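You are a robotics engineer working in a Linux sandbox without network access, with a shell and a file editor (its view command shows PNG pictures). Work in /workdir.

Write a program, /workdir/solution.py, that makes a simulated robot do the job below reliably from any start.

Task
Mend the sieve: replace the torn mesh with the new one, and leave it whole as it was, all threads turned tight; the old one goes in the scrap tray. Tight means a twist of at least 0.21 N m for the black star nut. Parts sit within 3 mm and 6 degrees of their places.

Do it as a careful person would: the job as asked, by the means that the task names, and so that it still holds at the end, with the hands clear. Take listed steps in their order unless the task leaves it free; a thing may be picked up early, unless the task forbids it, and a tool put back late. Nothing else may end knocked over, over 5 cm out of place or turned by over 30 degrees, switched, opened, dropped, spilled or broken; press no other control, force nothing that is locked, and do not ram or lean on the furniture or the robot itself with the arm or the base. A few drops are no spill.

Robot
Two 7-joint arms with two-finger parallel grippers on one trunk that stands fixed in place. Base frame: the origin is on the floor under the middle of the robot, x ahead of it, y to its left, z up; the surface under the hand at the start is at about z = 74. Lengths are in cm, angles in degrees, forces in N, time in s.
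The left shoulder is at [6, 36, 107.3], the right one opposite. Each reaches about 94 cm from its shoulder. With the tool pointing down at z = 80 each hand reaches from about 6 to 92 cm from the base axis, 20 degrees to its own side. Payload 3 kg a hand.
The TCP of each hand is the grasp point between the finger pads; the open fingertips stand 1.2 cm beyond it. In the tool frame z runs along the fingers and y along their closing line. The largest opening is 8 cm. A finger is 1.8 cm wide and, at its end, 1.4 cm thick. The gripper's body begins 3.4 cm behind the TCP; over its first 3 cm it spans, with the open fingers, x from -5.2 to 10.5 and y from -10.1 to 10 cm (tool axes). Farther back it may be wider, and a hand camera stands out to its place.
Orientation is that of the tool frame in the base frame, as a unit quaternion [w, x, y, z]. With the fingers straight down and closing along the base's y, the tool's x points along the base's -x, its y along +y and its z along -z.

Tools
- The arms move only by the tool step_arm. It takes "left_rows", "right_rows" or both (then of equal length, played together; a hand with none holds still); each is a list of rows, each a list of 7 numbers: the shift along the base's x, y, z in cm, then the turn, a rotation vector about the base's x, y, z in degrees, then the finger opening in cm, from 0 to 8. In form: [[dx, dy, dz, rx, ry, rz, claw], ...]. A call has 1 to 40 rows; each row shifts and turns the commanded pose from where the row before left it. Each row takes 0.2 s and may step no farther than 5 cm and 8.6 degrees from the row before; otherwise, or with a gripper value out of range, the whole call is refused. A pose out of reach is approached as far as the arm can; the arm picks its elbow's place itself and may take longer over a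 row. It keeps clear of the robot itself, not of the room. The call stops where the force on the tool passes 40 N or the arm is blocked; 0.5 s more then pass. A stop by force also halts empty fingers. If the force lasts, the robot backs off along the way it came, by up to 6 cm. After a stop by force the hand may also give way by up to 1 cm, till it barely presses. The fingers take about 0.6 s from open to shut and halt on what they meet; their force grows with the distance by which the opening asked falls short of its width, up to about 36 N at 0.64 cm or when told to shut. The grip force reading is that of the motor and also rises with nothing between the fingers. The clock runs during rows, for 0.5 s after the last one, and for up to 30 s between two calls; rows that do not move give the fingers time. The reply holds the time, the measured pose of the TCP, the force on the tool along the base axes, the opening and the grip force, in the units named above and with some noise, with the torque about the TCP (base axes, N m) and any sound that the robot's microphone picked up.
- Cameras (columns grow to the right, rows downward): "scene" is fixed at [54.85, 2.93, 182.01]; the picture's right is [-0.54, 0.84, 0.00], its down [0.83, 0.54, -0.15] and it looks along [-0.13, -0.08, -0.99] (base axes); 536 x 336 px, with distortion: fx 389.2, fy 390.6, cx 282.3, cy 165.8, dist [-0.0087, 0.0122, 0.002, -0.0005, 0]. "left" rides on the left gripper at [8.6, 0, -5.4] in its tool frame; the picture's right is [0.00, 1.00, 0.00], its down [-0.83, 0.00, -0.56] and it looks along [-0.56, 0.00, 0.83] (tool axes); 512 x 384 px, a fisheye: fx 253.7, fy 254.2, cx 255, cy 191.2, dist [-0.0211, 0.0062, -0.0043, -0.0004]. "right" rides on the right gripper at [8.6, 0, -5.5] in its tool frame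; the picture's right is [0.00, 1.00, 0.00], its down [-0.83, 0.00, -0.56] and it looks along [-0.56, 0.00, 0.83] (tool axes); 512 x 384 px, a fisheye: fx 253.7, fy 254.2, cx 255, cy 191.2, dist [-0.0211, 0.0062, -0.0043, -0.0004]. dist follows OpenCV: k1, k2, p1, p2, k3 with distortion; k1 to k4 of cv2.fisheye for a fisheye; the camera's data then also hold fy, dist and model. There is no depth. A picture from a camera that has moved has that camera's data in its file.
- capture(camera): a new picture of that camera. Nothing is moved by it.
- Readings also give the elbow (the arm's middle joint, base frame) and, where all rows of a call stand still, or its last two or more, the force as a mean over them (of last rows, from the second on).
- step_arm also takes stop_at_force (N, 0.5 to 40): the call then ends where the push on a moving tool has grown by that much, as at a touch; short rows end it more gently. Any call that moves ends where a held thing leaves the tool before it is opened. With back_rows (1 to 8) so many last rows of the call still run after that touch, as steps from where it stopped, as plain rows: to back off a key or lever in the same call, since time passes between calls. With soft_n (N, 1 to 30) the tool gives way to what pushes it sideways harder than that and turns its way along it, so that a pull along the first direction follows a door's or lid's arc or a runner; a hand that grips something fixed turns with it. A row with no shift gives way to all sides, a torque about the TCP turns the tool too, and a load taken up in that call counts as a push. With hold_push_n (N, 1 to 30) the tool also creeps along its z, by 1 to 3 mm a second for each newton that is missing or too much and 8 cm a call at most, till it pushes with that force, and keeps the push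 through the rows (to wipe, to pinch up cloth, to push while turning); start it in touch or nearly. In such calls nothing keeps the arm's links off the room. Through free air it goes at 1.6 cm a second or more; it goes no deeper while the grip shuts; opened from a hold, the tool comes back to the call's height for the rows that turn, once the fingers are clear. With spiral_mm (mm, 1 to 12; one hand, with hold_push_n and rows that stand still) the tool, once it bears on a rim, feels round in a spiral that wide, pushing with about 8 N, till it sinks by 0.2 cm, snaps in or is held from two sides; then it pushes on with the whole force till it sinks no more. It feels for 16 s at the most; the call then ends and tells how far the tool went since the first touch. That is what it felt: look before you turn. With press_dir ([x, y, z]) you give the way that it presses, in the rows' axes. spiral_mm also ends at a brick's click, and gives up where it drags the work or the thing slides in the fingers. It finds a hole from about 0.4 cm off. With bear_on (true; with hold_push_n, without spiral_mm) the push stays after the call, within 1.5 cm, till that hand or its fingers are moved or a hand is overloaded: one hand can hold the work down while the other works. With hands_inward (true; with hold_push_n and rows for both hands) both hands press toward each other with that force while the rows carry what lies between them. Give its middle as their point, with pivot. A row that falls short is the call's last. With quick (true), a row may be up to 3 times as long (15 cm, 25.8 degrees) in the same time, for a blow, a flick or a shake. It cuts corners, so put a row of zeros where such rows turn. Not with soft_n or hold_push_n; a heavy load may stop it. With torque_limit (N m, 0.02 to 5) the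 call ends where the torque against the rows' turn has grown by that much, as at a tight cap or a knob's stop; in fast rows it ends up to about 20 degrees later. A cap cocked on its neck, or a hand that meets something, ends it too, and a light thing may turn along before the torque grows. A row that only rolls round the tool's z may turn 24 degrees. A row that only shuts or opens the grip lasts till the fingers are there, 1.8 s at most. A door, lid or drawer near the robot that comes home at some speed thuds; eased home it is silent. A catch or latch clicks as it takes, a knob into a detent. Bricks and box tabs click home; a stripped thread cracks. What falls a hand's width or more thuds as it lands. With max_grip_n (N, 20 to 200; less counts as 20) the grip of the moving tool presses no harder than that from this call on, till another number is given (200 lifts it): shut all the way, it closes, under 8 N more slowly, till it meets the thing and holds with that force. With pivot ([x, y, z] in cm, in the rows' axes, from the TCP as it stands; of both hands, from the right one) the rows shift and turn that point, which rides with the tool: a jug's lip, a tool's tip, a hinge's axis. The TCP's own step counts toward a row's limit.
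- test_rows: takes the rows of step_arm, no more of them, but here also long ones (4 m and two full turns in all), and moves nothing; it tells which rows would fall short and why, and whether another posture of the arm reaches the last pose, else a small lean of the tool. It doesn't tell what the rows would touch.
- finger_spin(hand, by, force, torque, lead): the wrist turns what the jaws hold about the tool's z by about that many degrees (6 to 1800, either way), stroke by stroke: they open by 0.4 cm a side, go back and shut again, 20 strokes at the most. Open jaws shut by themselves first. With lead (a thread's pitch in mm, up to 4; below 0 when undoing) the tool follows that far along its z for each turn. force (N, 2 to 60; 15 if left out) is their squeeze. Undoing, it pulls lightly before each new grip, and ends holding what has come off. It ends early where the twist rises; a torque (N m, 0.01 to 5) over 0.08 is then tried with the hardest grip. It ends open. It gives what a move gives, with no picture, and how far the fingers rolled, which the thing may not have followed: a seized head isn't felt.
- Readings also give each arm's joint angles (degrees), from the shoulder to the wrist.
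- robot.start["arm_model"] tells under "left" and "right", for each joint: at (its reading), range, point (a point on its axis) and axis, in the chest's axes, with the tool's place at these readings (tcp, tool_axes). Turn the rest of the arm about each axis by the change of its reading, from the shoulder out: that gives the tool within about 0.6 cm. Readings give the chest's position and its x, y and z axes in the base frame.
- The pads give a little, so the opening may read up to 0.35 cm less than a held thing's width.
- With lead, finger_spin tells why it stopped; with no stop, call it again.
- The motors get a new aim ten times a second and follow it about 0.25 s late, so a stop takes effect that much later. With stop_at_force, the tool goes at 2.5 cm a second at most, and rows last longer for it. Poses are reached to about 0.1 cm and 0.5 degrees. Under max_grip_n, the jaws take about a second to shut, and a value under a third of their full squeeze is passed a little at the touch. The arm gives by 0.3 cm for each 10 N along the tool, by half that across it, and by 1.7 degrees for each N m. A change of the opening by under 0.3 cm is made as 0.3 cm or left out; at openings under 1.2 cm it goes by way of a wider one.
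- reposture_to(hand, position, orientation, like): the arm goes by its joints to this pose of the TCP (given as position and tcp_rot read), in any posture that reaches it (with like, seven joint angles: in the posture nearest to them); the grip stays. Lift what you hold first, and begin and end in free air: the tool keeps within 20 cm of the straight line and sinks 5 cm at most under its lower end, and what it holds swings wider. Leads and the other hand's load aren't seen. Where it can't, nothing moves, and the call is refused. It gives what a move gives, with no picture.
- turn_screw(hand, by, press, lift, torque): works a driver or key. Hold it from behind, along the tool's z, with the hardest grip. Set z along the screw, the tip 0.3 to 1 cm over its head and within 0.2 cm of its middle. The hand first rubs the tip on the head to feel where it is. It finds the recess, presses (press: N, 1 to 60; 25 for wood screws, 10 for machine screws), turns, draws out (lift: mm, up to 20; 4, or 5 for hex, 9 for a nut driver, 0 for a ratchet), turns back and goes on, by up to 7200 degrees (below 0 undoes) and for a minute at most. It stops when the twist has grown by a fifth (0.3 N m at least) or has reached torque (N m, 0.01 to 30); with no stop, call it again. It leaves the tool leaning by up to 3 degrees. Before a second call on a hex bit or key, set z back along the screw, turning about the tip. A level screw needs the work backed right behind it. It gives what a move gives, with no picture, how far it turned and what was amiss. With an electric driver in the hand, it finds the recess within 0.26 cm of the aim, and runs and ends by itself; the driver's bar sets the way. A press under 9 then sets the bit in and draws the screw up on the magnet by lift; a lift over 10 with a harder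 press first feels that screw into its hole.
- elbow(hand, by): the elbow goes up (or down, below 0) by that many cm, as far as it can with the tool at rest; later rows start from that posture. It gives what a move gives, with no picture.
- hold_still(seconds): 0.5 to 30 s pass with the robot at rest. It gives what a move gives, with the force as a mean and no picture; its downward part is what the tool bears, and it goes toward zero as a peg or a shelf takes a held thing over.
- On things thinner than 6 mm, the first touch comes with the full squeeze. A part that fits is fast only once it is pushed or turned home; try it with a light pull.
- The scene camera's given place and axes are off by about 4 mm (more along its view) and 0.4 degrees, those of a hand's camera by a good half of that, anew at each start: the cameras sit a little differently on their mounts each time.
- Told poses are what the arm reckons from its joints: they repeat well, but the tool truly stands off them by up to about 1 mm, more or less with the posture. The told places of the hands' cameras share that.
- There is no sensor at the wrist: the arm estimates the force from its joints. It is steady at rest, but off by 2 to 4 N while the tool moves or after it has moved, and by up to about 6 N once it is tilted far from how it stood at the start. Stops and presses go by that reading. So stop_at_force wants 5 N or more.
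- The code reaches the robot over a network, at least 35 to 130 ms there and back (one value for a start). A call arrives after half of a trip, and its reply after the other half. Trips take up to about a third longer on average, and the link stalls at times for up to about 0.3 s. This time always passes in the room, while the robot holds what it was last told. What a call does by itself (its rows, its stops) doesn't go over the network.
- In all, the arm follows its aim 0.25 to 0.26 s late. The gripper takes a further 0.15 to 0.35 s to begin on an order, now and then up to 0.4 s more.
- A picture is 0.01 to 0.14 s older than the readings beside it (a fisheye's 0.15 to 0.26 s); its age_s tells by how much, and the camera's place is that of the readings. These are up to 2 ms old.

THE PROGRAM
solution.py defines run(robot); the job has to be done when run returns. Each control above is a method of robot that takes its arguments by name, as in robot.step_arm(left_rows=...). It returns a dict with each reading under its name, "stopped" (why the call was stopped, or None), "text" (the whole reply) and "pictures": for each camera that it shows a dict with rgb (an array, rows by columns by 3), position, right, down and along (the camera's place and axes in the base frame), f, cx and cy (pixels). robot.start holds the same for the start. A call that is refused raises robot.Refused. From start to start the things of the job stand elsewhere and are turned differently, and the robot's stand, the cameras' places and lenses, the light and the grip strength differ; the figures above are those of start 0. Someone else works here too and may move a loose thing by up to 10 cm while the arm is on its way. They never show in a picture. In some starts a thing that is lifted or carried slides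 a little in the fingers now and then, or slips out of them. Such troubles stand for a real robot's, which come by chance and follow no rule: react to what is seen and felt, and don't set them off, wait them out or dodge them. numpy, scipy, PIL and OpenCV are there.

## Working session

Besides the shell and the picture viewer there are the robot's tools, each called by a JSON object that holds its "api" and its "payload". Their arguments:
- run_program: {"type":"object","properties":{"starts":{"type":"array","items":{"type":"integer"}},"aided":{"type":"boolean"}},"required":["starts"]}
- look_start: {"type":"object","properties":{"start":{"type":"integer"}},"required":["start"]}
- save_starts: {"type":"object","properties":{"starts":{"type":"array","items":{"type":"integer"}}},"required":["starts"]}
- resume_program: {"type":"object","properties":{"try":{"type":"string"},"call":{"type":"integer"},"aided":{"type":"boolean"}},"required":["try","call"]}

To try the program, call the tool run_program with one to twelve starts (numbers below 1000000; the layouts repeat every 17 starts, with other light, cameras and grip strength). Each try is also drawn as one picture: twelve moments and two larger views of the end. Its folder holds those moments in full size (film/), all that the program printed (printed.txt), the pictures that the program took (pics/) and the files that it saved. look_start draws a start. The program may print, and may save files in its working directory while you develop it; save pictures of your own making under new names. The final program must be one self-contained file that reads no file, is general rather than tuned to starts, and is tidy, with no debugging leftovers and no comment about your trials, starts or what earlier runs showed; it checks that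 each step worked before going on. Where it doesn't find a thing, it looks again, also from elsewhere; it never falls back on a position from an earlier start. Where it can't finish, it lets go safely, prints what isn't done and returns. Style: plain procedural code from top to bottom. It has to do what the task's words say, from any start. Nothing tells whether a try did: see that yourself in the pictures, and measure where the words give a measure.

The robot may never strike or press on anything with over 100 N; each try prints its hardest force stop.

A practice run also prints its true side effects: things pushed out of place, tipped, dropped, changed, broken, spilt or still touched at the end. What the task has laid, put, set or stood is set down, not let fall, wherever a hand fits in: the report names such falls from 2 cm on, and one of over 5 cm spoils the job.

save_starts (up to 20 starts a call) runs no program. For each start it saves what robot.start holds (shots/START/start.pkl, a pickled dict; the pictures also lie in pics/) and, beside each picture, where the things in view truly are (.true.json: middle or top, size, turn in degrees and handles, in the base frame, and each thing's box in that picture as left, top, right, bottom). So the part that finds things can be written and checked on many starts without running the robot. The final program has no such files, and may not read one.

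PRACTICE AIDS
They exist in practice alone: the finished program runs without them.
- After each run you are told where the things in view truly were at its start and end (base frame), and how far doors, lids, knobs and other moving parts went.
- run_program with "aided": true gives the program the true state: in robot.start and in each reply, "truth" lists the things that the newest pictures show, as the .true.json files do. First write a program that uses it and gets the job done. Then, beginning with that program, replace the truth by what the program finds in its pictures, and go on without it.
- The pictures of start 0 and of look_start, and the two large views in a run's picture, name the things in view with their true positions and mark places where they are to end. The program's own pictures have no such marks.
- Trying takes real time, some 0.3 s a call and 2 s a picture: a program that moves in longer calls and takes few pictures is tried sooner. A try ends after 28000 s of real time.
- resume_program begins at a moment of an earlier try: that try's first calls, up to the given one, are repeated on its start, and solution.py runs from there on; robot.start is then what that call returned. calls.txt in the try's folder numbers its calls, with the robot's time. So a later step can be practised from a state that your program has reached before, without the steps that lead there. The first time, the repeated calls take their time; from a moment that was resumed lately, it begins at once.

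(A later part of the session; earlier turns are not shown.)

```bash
    view = with_wrist(side, pose(*T[:2, 3], height), angle) @ pose(-2.5)
    out = view[:3, 3] - shoulder(side)[:3, 3]
    view[:2, 3] -= out[:2] * max(0.0, 1 - (REACH - 5) / np.linalg.norm(out[:2]))
    view[0, 3], view[1, 3] = max(view[0, 3], 35), np.clip(view[1, 3], -30, 55)
    return view


def nearest_hand(T):
    busy = [side for side in SIDE if load_of(side)]
    return busy[0] if busy else 'left' if apart(shoulder('left'), T) < REACH + 5 else 'right'


def find(name):
    """Searches for a thing round its last place, from more and more sides, and checks each find from close by."""
    last = where(name)
    side = nearest_hand(last)
    ready(side)
    start = float(np.clip(wrist(side, arms[side]['aim']), -130, 130))
    places = [(0, 0, start, 93), (0, 0, wrap(start + 150) * 0.7, 97), None]
    places += [(x, y, angle, 102) for x, y, angle in ((-12, 0, -120), (0, 20, 0), (12, 0, 120), (0, -20, 0))]
    for place in places:
        if place:
            travel(side, viewpoint(side, pose(*place[:2]) @ last, *place[2:]))
            view = look(side)
        else:
            rest(side)
            view = look('scene')
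        T, score = search(view, name, last[:2, 3], 16 if place is places[0] else 35)
        if score < GOOD:
            continue
        if SHAPES[KIND[name]]['period'] == 180 and abs(wrap(yaw_of(T) - yaw_of(last))) > 90:
            T = T @ pose(yaw=180)
        things[name], carrier[name] = T, None
        small = KIND[name] in ('nut', 'handle')
        travel(side, viewpoint(side, T, float(np.clip(wrist(side, arms[side]['aim']), -130, 130)), SAFE + (0 if small else 4)))
        if see(look(side), name, 0.7, *((0.05, 0.05) if name in (BASE, TRAY) else (0.6, 4))):
            lost.discard(name)
            return
    raise GiveUp(f'the {name} cannot be found')


def calibrate(side):
    """Works out where the camera really sits on the hand, from views of the sieve all round. Returns the views."""
    arm, views, seen = arms[side], [], []
    for angle in (115, 0, -115):
        travel(side, viewpoint(side, where(BASE), angle * SIDE[side], 96), 8.0)
        views.append(look(side))
        must_see(views[-1], BASE, 0.8, 0.5, 0.6)
        seen.append((arm['at'], inv(views[-1]['T']) @ where(BASE)))
    start = where(BASE)

    def misses(x):
        base = pose(x[6], x[7], TABLE, x[8])
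        gaps = [gap(base, hand @ nudged(arm['told mount'], x[:6]) @ T) for hand, T in seen]
        return np.r_[(np.array(gaps) / [0.04, 0.04, 0.04, 0.3, 0.3, 0.1]).ravel(), x[:6] / 0.3]

    result = least_squares(misses, np.r_[np.zeros(6), start[:2, 3], yaw_of(start)])
    if abs(result.fun).max() > 5:
        raise Mishap('the views of the sieve disagree')
    arm.update(mount=nudged(arm['told mount'], result.x[:6]), ready=True)
    things[BASE] = pose(*result.x[6:8], TABLE, result.x[8])
    for view, (hand, _) in zip(views, seen):
        view['T'] = hand @ arm['mount']
    return views


def ready(side):
    if not arms[side]['ready'] and BASE not in lost:
        calibrate(side)


E
cat > e_plan.py <<'E'
# ---------------------------------------------------------------- choosing grips and places

GRID = lattice(range(25, 96), range(-32, 61), TABLE)
table = {}      # 'bare': which points of the grid show bare table; 'kept': the place kept for the clamp frame


def survey(views):
    votes = np.zeros(len(GRID))
    for view in views:
        uv = project(view, GRID)
        light, red, yellow = sample(view['tint'], uv).T
        near = np.linalg.norm(GRID - view['T'][:3, 3], axis=1) < 55
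        bare = (light > 0.4) & (red > -0.15) & (red < 0.07) & (yellow < 0.075)
        votes += (near & in_picture(view, uv, 8) & ~hidden(view, GRID, others())) * np.where(bare, 1, -1)
    table['bare'] = votes > 0


def within(points, lo, hi):
    return ((points[:, None] > lo) & (points[:, None] < hi)).all(2).any(1)


def seat_of(name):
    """Where a part belongs on the sieve; a nut is first put where it rides on its thread."""
    return where(BASE) @ pose(z=RIDE * (KIND[name] == 'nut')) @ SEATS[name]


def bumps(name, T, grip):
    """Whether the hand, with this grip on a thing at T, meets the table or another thing."""
    if np.linalg.norm(T[:3, 3] - seat_of(name)[:3, 3]) < 1.0:
        return False
    hand, body = T @ grip, gripper_shape(GRIPS[KIND[name]][1])
    corners = np.array([c for lo, hi in zip(body['lo'], body['hi']) for c in lattice((lo[0], hi[0]), (lo[1], hi[1]), lo[2])])
    if carry(hand, corners)[:, 2].min() < TABLE:
        return True
    room = np.array([[0.25, 0.25, 0]] * 4 + [[1, 1, 0.3]])
    return any(within(carry(inv(hand) @ P, np.r_[part['rows'][:, :3], part['face']]), body['lo'] - room, body['hi'] + room).any()
               for part, P in others(name) if apart(P, hand) < 32)


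def strain(side, T):
    """How awkward a pose is for an arm; infinite beyond its range."""
    reach = apart(shoulder(side), T)
    if not 28 < reach < REACH or abs(wrist(side, T)) > 150:
        return math.inf
    return 0.05 * max(0.0, reach - 66) ** 2 + 0.1 * max(0.0, abs(wrist(side, T)) - 120)


def plan(name, goals):
    """The hand, grip and goal that suit a thing best, or None. What is held keeps its hand and grip."""
    T, held = where(name), carrier[name] in SIDE
    options = []
    for side in [carrier[name]] if held else SIDE:
        for grip in [inv(things[name])] if held else GRIPS[KIND[name]][0]:
            cost = (0 if held else strain(side, T @ grip)) + 5 * (side == 'right')
            cost += 0.005 * abs(spin_between(side, arms[side]['aim'], T @ grip))
            for goal in goals:
                more = strain(side, goal @ grip) + 0.01 * abs(spin_between(side, T @ grip, goal @ grip))
                options.append((cost + more, side, grip, goal))
    for cost, side, grip, goal in sorted(options, key=lambda option: option[0]):
        if cost < math.inf and not bumps(name, goal, grip) and (held or not bumps(name, T, grip)):
            return side, grip, goal
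    return None


def free_place(name):
    """The nearest place on the bare table where a thing can be set down and picked up again."""
    part, free = SHAPES[KIND[name]], table['bare'].copy()
    kept = [(SHAPES['clamp'], table['kept'])] if name != 'clamp frame' and 'kept' in table else []
    for other, T in others(name) + kept:
        free &= ~within(carry(inv(T), GRID)[:, :2], other['lo'].min(0)[:2] - 0.5, other['hi'].max(0)[:2] + 0.5)
    room = cv2.distanceTransform(np.pad(free.reshape(71, -1), 1).astype(np.uint8), cv2.DIST_L2, 5)[1:-1, 1:-1]
    points, now = np.r_[part['rows'][::7, :3], part['face']], where(name)
    awkward = np.maximum(0, np.linalg.norm(GRID[:, :2] - shoulder('left')[:2, 3], axis=1) - 66)
    order = np.argsort(np.linalg.norm(GRID[:, :2] - now[:2, 3], axis=1) + awkward)
    for margin in (3.0, 1.5):
        for x, y, z in GRID[order[room.ravel()[order] > margin + min(part['hi'].max(0)[:2])]]:
            goals = []
            for turn in range(0, 360, 30):
                goal = pose(x, y, z, yaw_of(now) + turn)
                i, j = np.rint(carry(goal, points) - GRID[0]).astype(int).T[:2]
                if room[np.clip(i, 0, room.shape[0] - 1), np.clip(j, 0, room.shape[1] - 1)].min() > margin:
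                    goals.append(goal)
            choice = goals and plan(name, goals)
            if choice:
                return choice[2]
    raise GiveUp(f'there is no room for the {name}')


E
cat > f_job.py <<'E'
# ---------------------------------------------------------------- handling parts

def attempt(step, *arguments):
    """Runs a step, and after a mishap gets clear, finds what is missing and runs it again."""
    for _ in range(7):
        try:
            for name in sorted(lost):
                find(name)
                note_if_seated(name)
            return step(*arguments)
        except (Mishap, link['robot'].Refused) as mishap:
            print('Trying again:', mishap)
            get_clear()
    raise GiveUp('a step failed again and again')


def get_clear():
    for side, arm in arms.items():
        try:
            arm['aim'] = arm['at']
            if not load_of(side) and arm['opening'] == 0:
                play(side, finger_rows(side, min(8.0, reading(side, 'gripper_width') + 0.8)))
            rise(side)
        except (Mishap, link['robot'].Refused) as mishap:
            print('While getting clear:', mishap)


def seated(name):
    """Whether a part sits where it belongs on the sieve."""
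    T, seat = where(name), seat_of(name)
    off = gap(seat, T)
    if KIND[name] == 'nut':
        return apart(T, seat) < 0.3 and -RIDE - 0.3 < off[2] < 0.3 and tilt_of(T) < 7
    period = SHAPES[KIND[name]]['period']
    askew = wrap((yaw_of(T) - yaw_of(seat)) * 360 / period) * period / 360
    return apart(T, seat) < 0.3 and abs(off[2]) < 0.25 and abs(askew) < 5 and tilt_of(T) < (4 if name in HANDLES else 2)


def note_if_seated(name):
    if name in SEATS and seated(name):
        hand_over(name, BASE)


def see_closely(side, name, shift):
    """Corrects the pose of a thing under the hand, and that of the sieve if the thing is on it."""
    view = look(side)
    if carrier[name] == BASE:
        must_see(view, BASE, shift)
        shift = 0.12
    must_see(view, name, shift, 0.12, 0.7)


def pick_up(name, side, grip):
    _, opening, (least, most) = GRIPS[KIND[name]]
    ready(side)
    travel(side, raised(where(name) @ grip, 7), opening)
    see_closely(side, name, 0.6)
    move(side, raised(grip_pose(side, name, grip), 2.4))
    see_closely(side, name, 0.15)
    if lower(side, trimmed(side, grip_pose(side, name, grip))) > 0.3:
        raise Mishap(f'the fingers met something over the {name}')
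    play(side, finger_rows(side, 0.0))
    if not least < reading(side, 'gripper_width') < most:
        raise Mishap(f'the fingers did not get hold of the {name}')
    hand_over(name, side)
    rise(side)


def grip_pose(side, name, grip):
    """The hand's pose on a thing: upright unless the thing really leans, and for a nut turned as the hand is."""
    T = where(name) @ grip
    if KIND[name] == 'nut':
        T = T @ pose(yaw=wrap(yaw_of(arms[side]['aim']) - yaw_of(T)))
    return T if tilt_of(T) > 3 else pose(*T[:3, 3], yaw_of(T))


def let_go(side, name):
    hand_over(name, None)
    play(side, finger_rows(side, GRIPS[KIND[name]][1]))
    move(side, raised(arms[side]['aim'], 7), 2.5)


def get_hold(name, goals):
    """Makes sure that a thing is held by a hand that can bring it to one of the goals. Returns the hand and goal."""
    choice = plan(name, goals)
    if not choice:
        park(name)
        raise Mishap(f'the {name} needed another grip')
    side, grip, goal = choice
    if carrier[name] != side:
        pick_up(name, side, grip)
    return side, goal


def set_down(side, name, goal):
    """Sets a held thing down at goal, over which the hand stands, and sees where it has come to rest."""
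    see_load(look(side), name)
    T = goal @ inv(things[name])
    move(side, raised(T, 1.0), 2.5)
    if lower(side, raised(T, -0.15)) > 0.7:
        table['bare'] &= np.linalg.norm(GRID[:, :2] - goal[:2, 3], axis=1) > 4
        raise Mishap(f'something lies under the {name}')
    let_go(side, name)
    must_see(look(side), name, 0.3, 0.12, 1.0)


def park(name):
    goal = free_place(name)
    side, goal = get_hold(name, [goal])
    travel(side, raised(goal, 5) @ inv(things[name]))
    set_down(side, name, goal)


def take_off(name):
    """Takes a part off the sieve and sets it on the table. One that fell on the way may stay where it lies clear."""
    if carrier[name] is not None or in_the_way(name):
        park(name)


def in_the_way(name):
    points = carry(inv(where(BASE)) @ where(name), SHAPES[KIND[name]]['rows'][:, :3])
    return within(points[:, :2], (-16, -11), (16, 11)).any() or tilt_of(where(name)) > 5


def in_tray(name):
    T = inv(where(TRAY)) @ where(name)
    return carrier[name] is None and T[2, 3] < 1.0 and tilt_of(T) < 4 and abs(T[0, 3]) < 5 and abs(T[1, 3]) < 4


def scrap(name):
    if not in_tray(name):
        side, goal = get_hold(name, [where(TRAY) @ pose(z=0.4, yaw=turn) for turn in (0, 180)])
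        goal = inv(where(TRAY)) @ goal
        travel(side, raised(where(TRAY) @ goal, 9) @ inv(things[name]))
        must_see(look(side), TRAY, 1.0, 0.2, 0.2)
        move(side, raised(where(TRAY) @ goal, 4.2) @ inv(things[name]), 2.5)
        set_down(side, name, where(TRAY) @ goal)
    if not in_tray(name):
        raise Mishap(f'the {name} does not lie in the tray')


def put_on(name):
    """Puts a part in its place on the sieve and sees that it sits there."""
    if carrier[name] == BASE:
        return
    turns = dict(nut=range(0, 360, 30), mesh=(0, 180)).get(KIND[name], (0,))
    side, goal = get_hold(name, [seat_of(name) @ pose(yaw=turn) for turn in turns])
    insert(side, name, inv(where(BASE)) @ goal)
    let_go(side, name)
    view = look(side)
    must_see(view, BASE, 0.2) if KIND[name] != 'clamp' else None
    must_see(view, name, 0.2, 0.3, 2)
    if KIND[name] == 'clamp':
        must_see(view, BASE, 0.2)
    note_if_seated(name)
    if carrier[name] != BASE:
        raise Mishap(f'the {name} does not sit right')


def insert(side, name, seat):
    """Lines a held part up with its seat by the camera, leads it in and lowers it home."""
    kind = KIND[name]

    def hand_pose(height):
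        goal = where(BASE) @ pose(z=height) @ seat
        if kind == 'nut':
            goal = pose(*goal[:3, 3], yaw_of(where(name)))
        return goal @ inv(things[name])

    travel(side, raised(where(BASE) @ seat, ENTRY[kind] + 1.8) @ inv(things[name]))
    for tries in range(4):
        for height, shift in ((0.7, 0.4), (0.25, 0.1)):
            view = look(side)
            see_load(view, name)
            must_see(view, BASE, shift)
            move(side, trimmed(side, hand_pose(ENTRY[kind] + height)))
        before, inside = things[name], trimmed(side, hand_pose(ENTRY[kind] - 0.8))
        if tries and kind in ('clamp', 'mesh'):
            move(side, raised(inside, 0.8))
            wiggle(side, 0.5, 0.12 + 0.05 * tries)
        blocked = lower(side, inside) > 0.35
        if blocked and kind in ('nut', 'handle'):
            play(side, finger_rows(side, 0.0) * 3, hold_push_n=8, spiral_mm=4)
            arms[side]['aim'] = arms[side]['at']
            blocked = arms[side]['at'][2, 3] - inside[2, 3] > 0.35
        see_load(look(side), name)
        corners = SHAPES[kind]['rows'][:, :3]
        if not blocked and (carry(things[name], corners) - carry(before, corners))[:, 2].max() < 0.35:
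            break
        move(side, raised(arms[side]['aim'], hand_pose(ENTRY[kind] + 1.8)[2, 3] - arms[side]['aim'][2, 3]), 1.5)
    else:
        raise Mishap(f'the {name} does not go on')
    home = raised(arms[side]['aim'], hand_pose(-0.12)[2, 3] - arms[side]['aim'][2, 3])
    if lower(side, home) > 0.35:
        wiggle(side, 0.3, 0.15)
        lower(side, home)


# ---------------------------------------------------------------- the nuts

turned = {}     # nut -> degrees that it has been turned since it was tight or was put on
tight = set()


def nut_hand(name):
    return 'left' if apart(shoulder('left'), where(name)) < REACH - 1.5 else 'right'


def first_angle(side, name, sense):
    """The wrist angle that leaves the longest stroke in this sense, with the fingers well clear of the handle's bar."""
    angles = [-sense * angle for angle in range(140, 0, -5)]
    return next(a for a in angles if abs(wrap(2 * (yaw_of(with_wrist(side, where(name), a)) - yaw_of(where(BASE))))) < 100)


def grip_nut(side, name, angle):
    """Grips a nut on its stud with this wrist angle, after a fresh look from just over it."""
    arm = arms[side]

    def on_nut():
        return raised(with_wrist(side, where(name), angle), 1.55)

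    if apart(arm['aim'], where(name)) < 1 and tilt_of(arm['aim']) < 0.01:
        rows = finger_rows(side, 3.4) + rows_to(side, raised(arm['aim'], on_nut()[2, 3] + 1.8 - arm['aim'][2, 3]))
        play(side, rows + roll_rows(side, 0) + roll_rows(side, angle - wrist(side, arm['aim'])))
    else:
        travel(side, raised(on_nut(), 7), 3.4)
        see_closely(side, name, 0.6)
        move(side, raised(on_nut(), 1.8))
    see_closely(side, name, 0.25)
    play(side, rows_to(side, on_nut(), 1.0) + roll_rows(side, 0) + finger_rows(side, 0.0))
    least, most = GRIPS['nut'][2]
    if not least < reading(side, 'gripper_width') < most:
        raise Mishap(f'the fingers did not get hold of the {name}')


def turn_nut(side, name, angle, press=0.0):
    """Turns the gripped nut, counter-clockwise for an angle over 0, and follows it along its thread."""
    play(side, roll_rows(side, angle, angle / 360 * PITCH - press))
    turned[name] += abs(angle)
    height = np.clip(things[name][2, 3] - SEATS[name][2, 3] + angle / 360 * PITCH, 0, RIDE)
    things[name] = pose(*things[name][:2, 3], SEATS[name][2, 3] + height, yaw_of(things[name]) + angle)


def unscrew(name):
    """Undoes a nut till it lifts without the sieve, and keeps hold of it."""
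    if carrier[name] != BASE:
        return
    side = nut_hand(name)
    ready(side)
    tight.discard(name)
    for enough in (THREAD + 300, THREAD + 700, THREAD + 1500):
        while True:
            start = first_angle(side, name, 1)
            grip_nut(side, name, start)
            turn_nut(side, name, float(np.clip(enough - turned[name], 0, 140 - start)))
            if turned[name] >= enough - 1:
                break
        hand_over(name, side)
        before = where(BASE)
        move(side, raised(arms[side]['aim'], 0.7), 0.25)
        must_see(look(side), BASE, 0.2, 0.25, 1.5)
        if (where(BASE) @ SEATS[name])[2, 3] - (before @ SEATS[name])[2, 3] < 0.3:
            rise(side)
            return
        things[BASE] = before
        move(side, raised(arms[side]['aim'], -0.7), 0.25)
        hand_over(name, BASE)
    raise GiveUp(f'the {name} does not come off')


def run_down(side, name):
    """Screws a nut down in long strokes till it is a little short of its seat."""
    for _ in range(25):
        start = first_angle(side, name, -1)
        grip_nut(side, name, start)
        seen_height = things[name][2, 3] - SEATS[name][2, 3]
        left = max(THREAD - 150 - turned[name], (seen_height - 0.3) / PITCH * 360)
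        if left < 1:
            return
        turn_nut(side, name, -min(left, 140 + start), 0.12 * (seen_height > RIDE - 0.2))
    raise GiveUp(f'the {name} does not take the thread')


def grip_flats(side, name):
    """Grips a nut where it is narrowest, as the fingers cannot slip there."""
    start, widths = first_angle(side, name, -1), {}
    for angle in (start, start - 15, start - 30):
        grip_nut(side, name, angle)
        widths[angle] = reading(side, 'gripper_width')
        if widths[angle] < 2.8:
            return
    if widths[angle] > min(widths.values()):
        grip_nut(side, name, min(widths, key=widths.get))


def tighten(name):
    """Turns a nut till the whole sieve begins to turn with it.

    The wrist's own reading of a twist is too coarse, so the sieve's friction on the table serves as the gauge.
    With the sieve pressed down by 10 N, it takes about 0.5 N m to turn it.
    """
    side = nut_hand(name)
    ready(side)
    run_down(side, name)
    while turned[name] < THREAD + 1100:
        grip_flats(side, name)
        unloaded = reading(side, 'force')[2]
        move(side, raised(arms[side]['aim'], -0.3))
        must_see(look(side), BASE, 0.2)
        while wrist(side, arms[side]['aim']) > -140:
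            push, before = reading(side, 'force')[2] - unloaded, yaw_of(where(BASE))
            turn_nut(side, name, -6, float(np.clip(0.015 * (10 - push), -0.1, 0.1)))
            must_see(look(side), BASE, 0.5)
            if push > 6 and wrap(before - yaw_of(where(BASE))) > 2.5:
                move(side, raised(arms[side]['aim'], 0.3))
                play(side, finger_rows(side, 3.4))
                rise(side)
                tight.add(name)
                return
    raise GiveUp(f'the {name} does not get tight')


# ---------------------------------------------------------------- the job

def begin(robot):
    link['robot'] = robot
    for store in (arms, things, carrier, lost, table, turned, tight):
        store.clear()
    arms.update(left={}, right={})
    take_reply(robot.start)
    for side, arm in arms.items():
        view = make_view(robot.start['pictures'][side])
        mount = inv(arm['at']) @ view['T']
        arm.update({'aim': arm['at'], 'opening': 8.0, 'told mount': mount, 'mount': mount, 'cast': view['grey'], 'ready': False})
    for name in KIND:
        on_sieve = name in SEATS and name != 'new mesh'
        things[name], carrier[name] = (SEATS[name], BASE) if on_sieve else (pose(60, 10, TABLE), None)
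    lost.update((BASE, TRAY, 'new mesh'))
    views = [view_of(camera, robot.start['pictures'][camera]) for camera in ('left', 'right', 'scene')]
    for name in (BASE, TRAY, 'new mesh'):
        for view in views:
            T, score = search(view, name, (60, 15), 42)
            if score > GOOD + 0.08:
                things[name] = T
                lost.discard(name)
                break


def look_round():
    survey(calibrate('left'))
    table['kept'] = free_place('clamp frame')


def inspect():
    """Looks the finished work over. Returns what is amiss."""
    side, amiss = nearest_hand(where(BASE)), []
    for name in NUTS:
        travel(side, viewpoint(side, where(name), first_angle(side, name, -1) * 0.5, SAFE + 2), 8.0)
        see_closely(side, name, 0.6)
        if name not in tight or where(name)[2, 3] - seat_of(name)[2, 3] > 0.25 - RIDE:
            amiss.append(f'the {name} is not tight')
    amiss += [f'the {name} does not sit right' for name in ('new mesh', 'clamp frame', *HANDLES) if not seated(name)]
    return amiss


def run(robot):
    steps = [('look round', look_round)]
    for name in NUTS:
        steps += [(f'undo the {name}', unscrew, name), (f'put the {name} aside', take_off, name)]
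    steps += [(f'take the {name} off', take_off, name) for name in (*HANDLES, 'clamp frame')]
    steps += [('put the torn mesh in the scrap tray', scrap, 'torn mesh')]
    steps += [(f'put the {name} on', put_on, name) for name in ('new mesh', 'clamp frame', *HANDLES)]
    for name in NUTS:
        steps += [(f'put the {name} on', put_on, name), (f'tighten the {name}', tighten, name)]
    begin(robot)
    try:
        while steps:
            attempt(*steps[0][1:])
            if steps[0][1] is put_on and steps[0][2] in NUTS:
                turned[steps[0][2]] = 0
            for name in NUTS:
                turned.setdefault(name, 0)
            steps.pop(0)
            attempt(level_elbow, 'left')
        print('; '.join(attempt(inspect)) or 'The sieve is mended.')
    except GiveUp as reason:
        print(f'Stopped, as {reason}. Not done:', '; '.join(step[0] for step in steps))
    for side in SIDE:
        rest(side)
E
cat > z_debug.py <<'E'


# ================================================================ development aids
import pickle as _pk, os as _os, traceback as _tb
_log = open('log.txt', 'w'); _n = dict(calls=0, pics=0); _truth = {}
np.set_printoptions(precision=2, suppress=True, linewidth=200)
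def _say(*a): print(f"[{_n['calls']}|{link['reply']['t']:.0f}s]", *a, file=_log, flush=True)
def _p(T): return f"({T[0,3]:.2f} {T[1,3]:.2f} {T[2,3]:.2f} y{yaw_of(T):.1f} t{tilt_of(T):.1f})"
_TN = {'base frame': 'sieve base frame', 'clamp frame': 'sieve clamp frame', 'first nut': 'black star nut', 'second nut': 'black star nut', 'first handle': 'green sieve handle', 'second handle': 'green sieve handle'}
def _true(name, T):
    c = T @ pose(1.6) if KIND[name] == 'handle' else T
    xs = [x for x in _truth.get('now', []) if x['name'] == _TN.get(name, name) and 'centre' in x]
    if not xs: return ''
    x = min(xs, key=lambda x: np.hypot(x['centre'][0] - c[0, 3], x['centre'][1] - c[1, 3]))
    m = carry(c, [0, 0, x['size'][2] / 2]); per = SHAPES[KIND[name]]['period']
    return f"err {m - x['centre']} y{wrap((yaw_of(T) - x['yaw']) * 360 / per) * per / 360:.1f} truetilt {x['tilt']}"
class _Robot:
    def __init__(s, r): s._r = r; s.start = r.start; s.Refused = r.Refused
    def __getattr__(s, k):
        def call(**kw):
            r = getattr(s._r, k)(**kw); _n['calls'] += 1
            if k == 'capture':
                t = r.get('truth'); _truth['now'] = (t['things'] if isinstance(t, dict) else t) or []
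            else:
                h = kw.get('hand') or ('left' if 'left_rows' in kw else 'right'); o = {a: b for a, b in kw.items() if 'rows' not in a}
                print(f"[{_n['calls']}|{r['t']:.0f}s]   {k[:4]} {h[0]} n{len(kw.get(h + '_rows', []))} {r[h + '_position']} aim {_p(arms[h]['aim'])} F{r[h + '_force']} w{r[h + '_gripper_width']} j3 {r[h + '_joint angles'][2]}", o or '', (r['stopped'] or '')[:110], *[l for l in r['text'].split('\n') if 'sound' in l or 'heard' in l or 'went since' in l], file=_log, flush=True)
            return r
        return call
_look = look
def look(camera):
    v = _look(camera)
    _pk.dump(dict(camera=camera, T=v['T'], arms=arms, things=things, carrier=carrier, lost=lost, width=reading(camera, 'gripper_width') if camera in SIDE else 0, truth=_truth.get('now')), open(f"s{_n['calls']:04d}.pkl", 'wb'))
    return v
_locate = locate; _scores = []
def locate(*a, **k):
    r = _locate(*a, **k); _scores.append(round(r[1], 2)); return r
_see = see
def see(view, name, *sp):
    _scores.clear(); ok = _see(view, name, *sp); _say('  see', name, _scores, _p(where(name)), _true(name, where(name)), '' if ok else 'FAILED'); return ok
_see_load = see_load
def see_load(view, name):
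    _scores.clear()
    try: _see_load(view, name)
    finally: _say('  load', name, _scores, _p(things[name]), _true(name, where(name)))
_search = search
def search(view, name, *a):
    _scores.clear(); T, s = _search(view, name, *a); _say('  search', view['side'], name, _scores, T is not None and _p(T)); return T, s
_attempt = attempt
def attempt(step, *a):
    if step is not level_elbow:
        _say('STEP', step.__name__, *a)
        _pk.dump((arms, things, carrier, lost, table, turned, tight, _n), open(f"state{_n['calls']:04d}.pkl", 'wb'))
    return _attempt(step, *a)
_print = print
def print(*a, **k):
    if 'file' not in k: _say('!!', *a); _print(f"[{_n['calls']}]", *a)
    else: _print(*a, **k)
_run = run
def run(robot):
    try: _run(_Robot(robot))
    except Exception: _print(_tb.format_exc(), file=_log, flush=True); raise
    _say('END', {k: round(v) for k, v in turned.items()}, gap(arms['left']['told mount'], arms['left']['mount']))
E
cd /workdir; cat > mk.sh <<'E'
#!/bin/sh
cd /workdir
if [ "$1" = final ]; then cat dev/src/[a-y]_*.py > solution.py; else cat dev/src/[a-z]_*.py $1 > solution.py; fi
python -m py_compile solution.py && wc -l solution.py
E
chmod +x mk.sh; ./mk.sh
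cat > dev/t3.py <<'E'
exec(open('/workdir/dev/lib.py').read())
class R: pass
ims=[]
for st in map(int,sys.argv[1:]):
    r=R(); r.start=pickle.load(open(f'/workdir/shots/{st}/start.pkl','rb')); t0=time.time(); begin(r)
    vs=[view_of(c,r.start['pictures'][c]) for c in('left','right')]; survey(vs); t1=time.time()
    im=np.repeat(table['bare'].reshape(71,-1,1),3,2).astype(np.uint8)*110+40; im=cv2.resize(im,None,fx=4,fy=4,interpolation=0)
    try:
        table['kept']=free_place('clamp frame')
        for n in (*NUTS,*HANDLES,'clamp frame'): T=free_place(n); things[n],carrier[n]=T,None
        c=plan('torn mesh',[where(TRAY)@pose(z=.4,yaw=t) for t in(0,180)]); c2=plan('new mesh',[seat_of('new mesh')@pose(yaw=t) for t in(0,180)])
        print(st,lost,c and c[0],c2 and c2[0],round(t1-t0,1),round(time.time()-t1,1))
    except GiveUp as e: print(st,e)
    for n in things:
        for p in carry(where(n),SHAPES[KIND[n]]['rows'][:,:3]): cv2.circle(im,(int((p[1]+32.5)*4),int((p[0]-24.5)*4)),0,dict(nut=(0,0,0),handle=(0,255,0),tray=(0,0,255),mesh=(255,255,255)).get(KIND[n],(0,200,255)),-1)
    ims.append(im)
montage(ims,4,'/workdir/view/a.png')
E
python dev/t3.py $(seq 1 16)
```

```text
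1341 solution.py
1 set() left left 6.9 1.3
2 there is no room for the clamp frame
3 set() left None 7.0 1.8
4 set() left left 7.8 2.3
5 there is no room for the clamp frame
6 there is no room for the clamp frame
7 there is no room for the clamp frame
8 there is no room for the clamp frame
9 there is no room for the clamp frame
10 set() left left 7.3 1.8
11 set() left left 7.4 2.2
12 set() left left 7.1 2.1
13 there is no room for the clamp frame
14 there is no room for the clamp frame
15 there is no room for the clamp frame
16 set() right left 6.9 0.6
```

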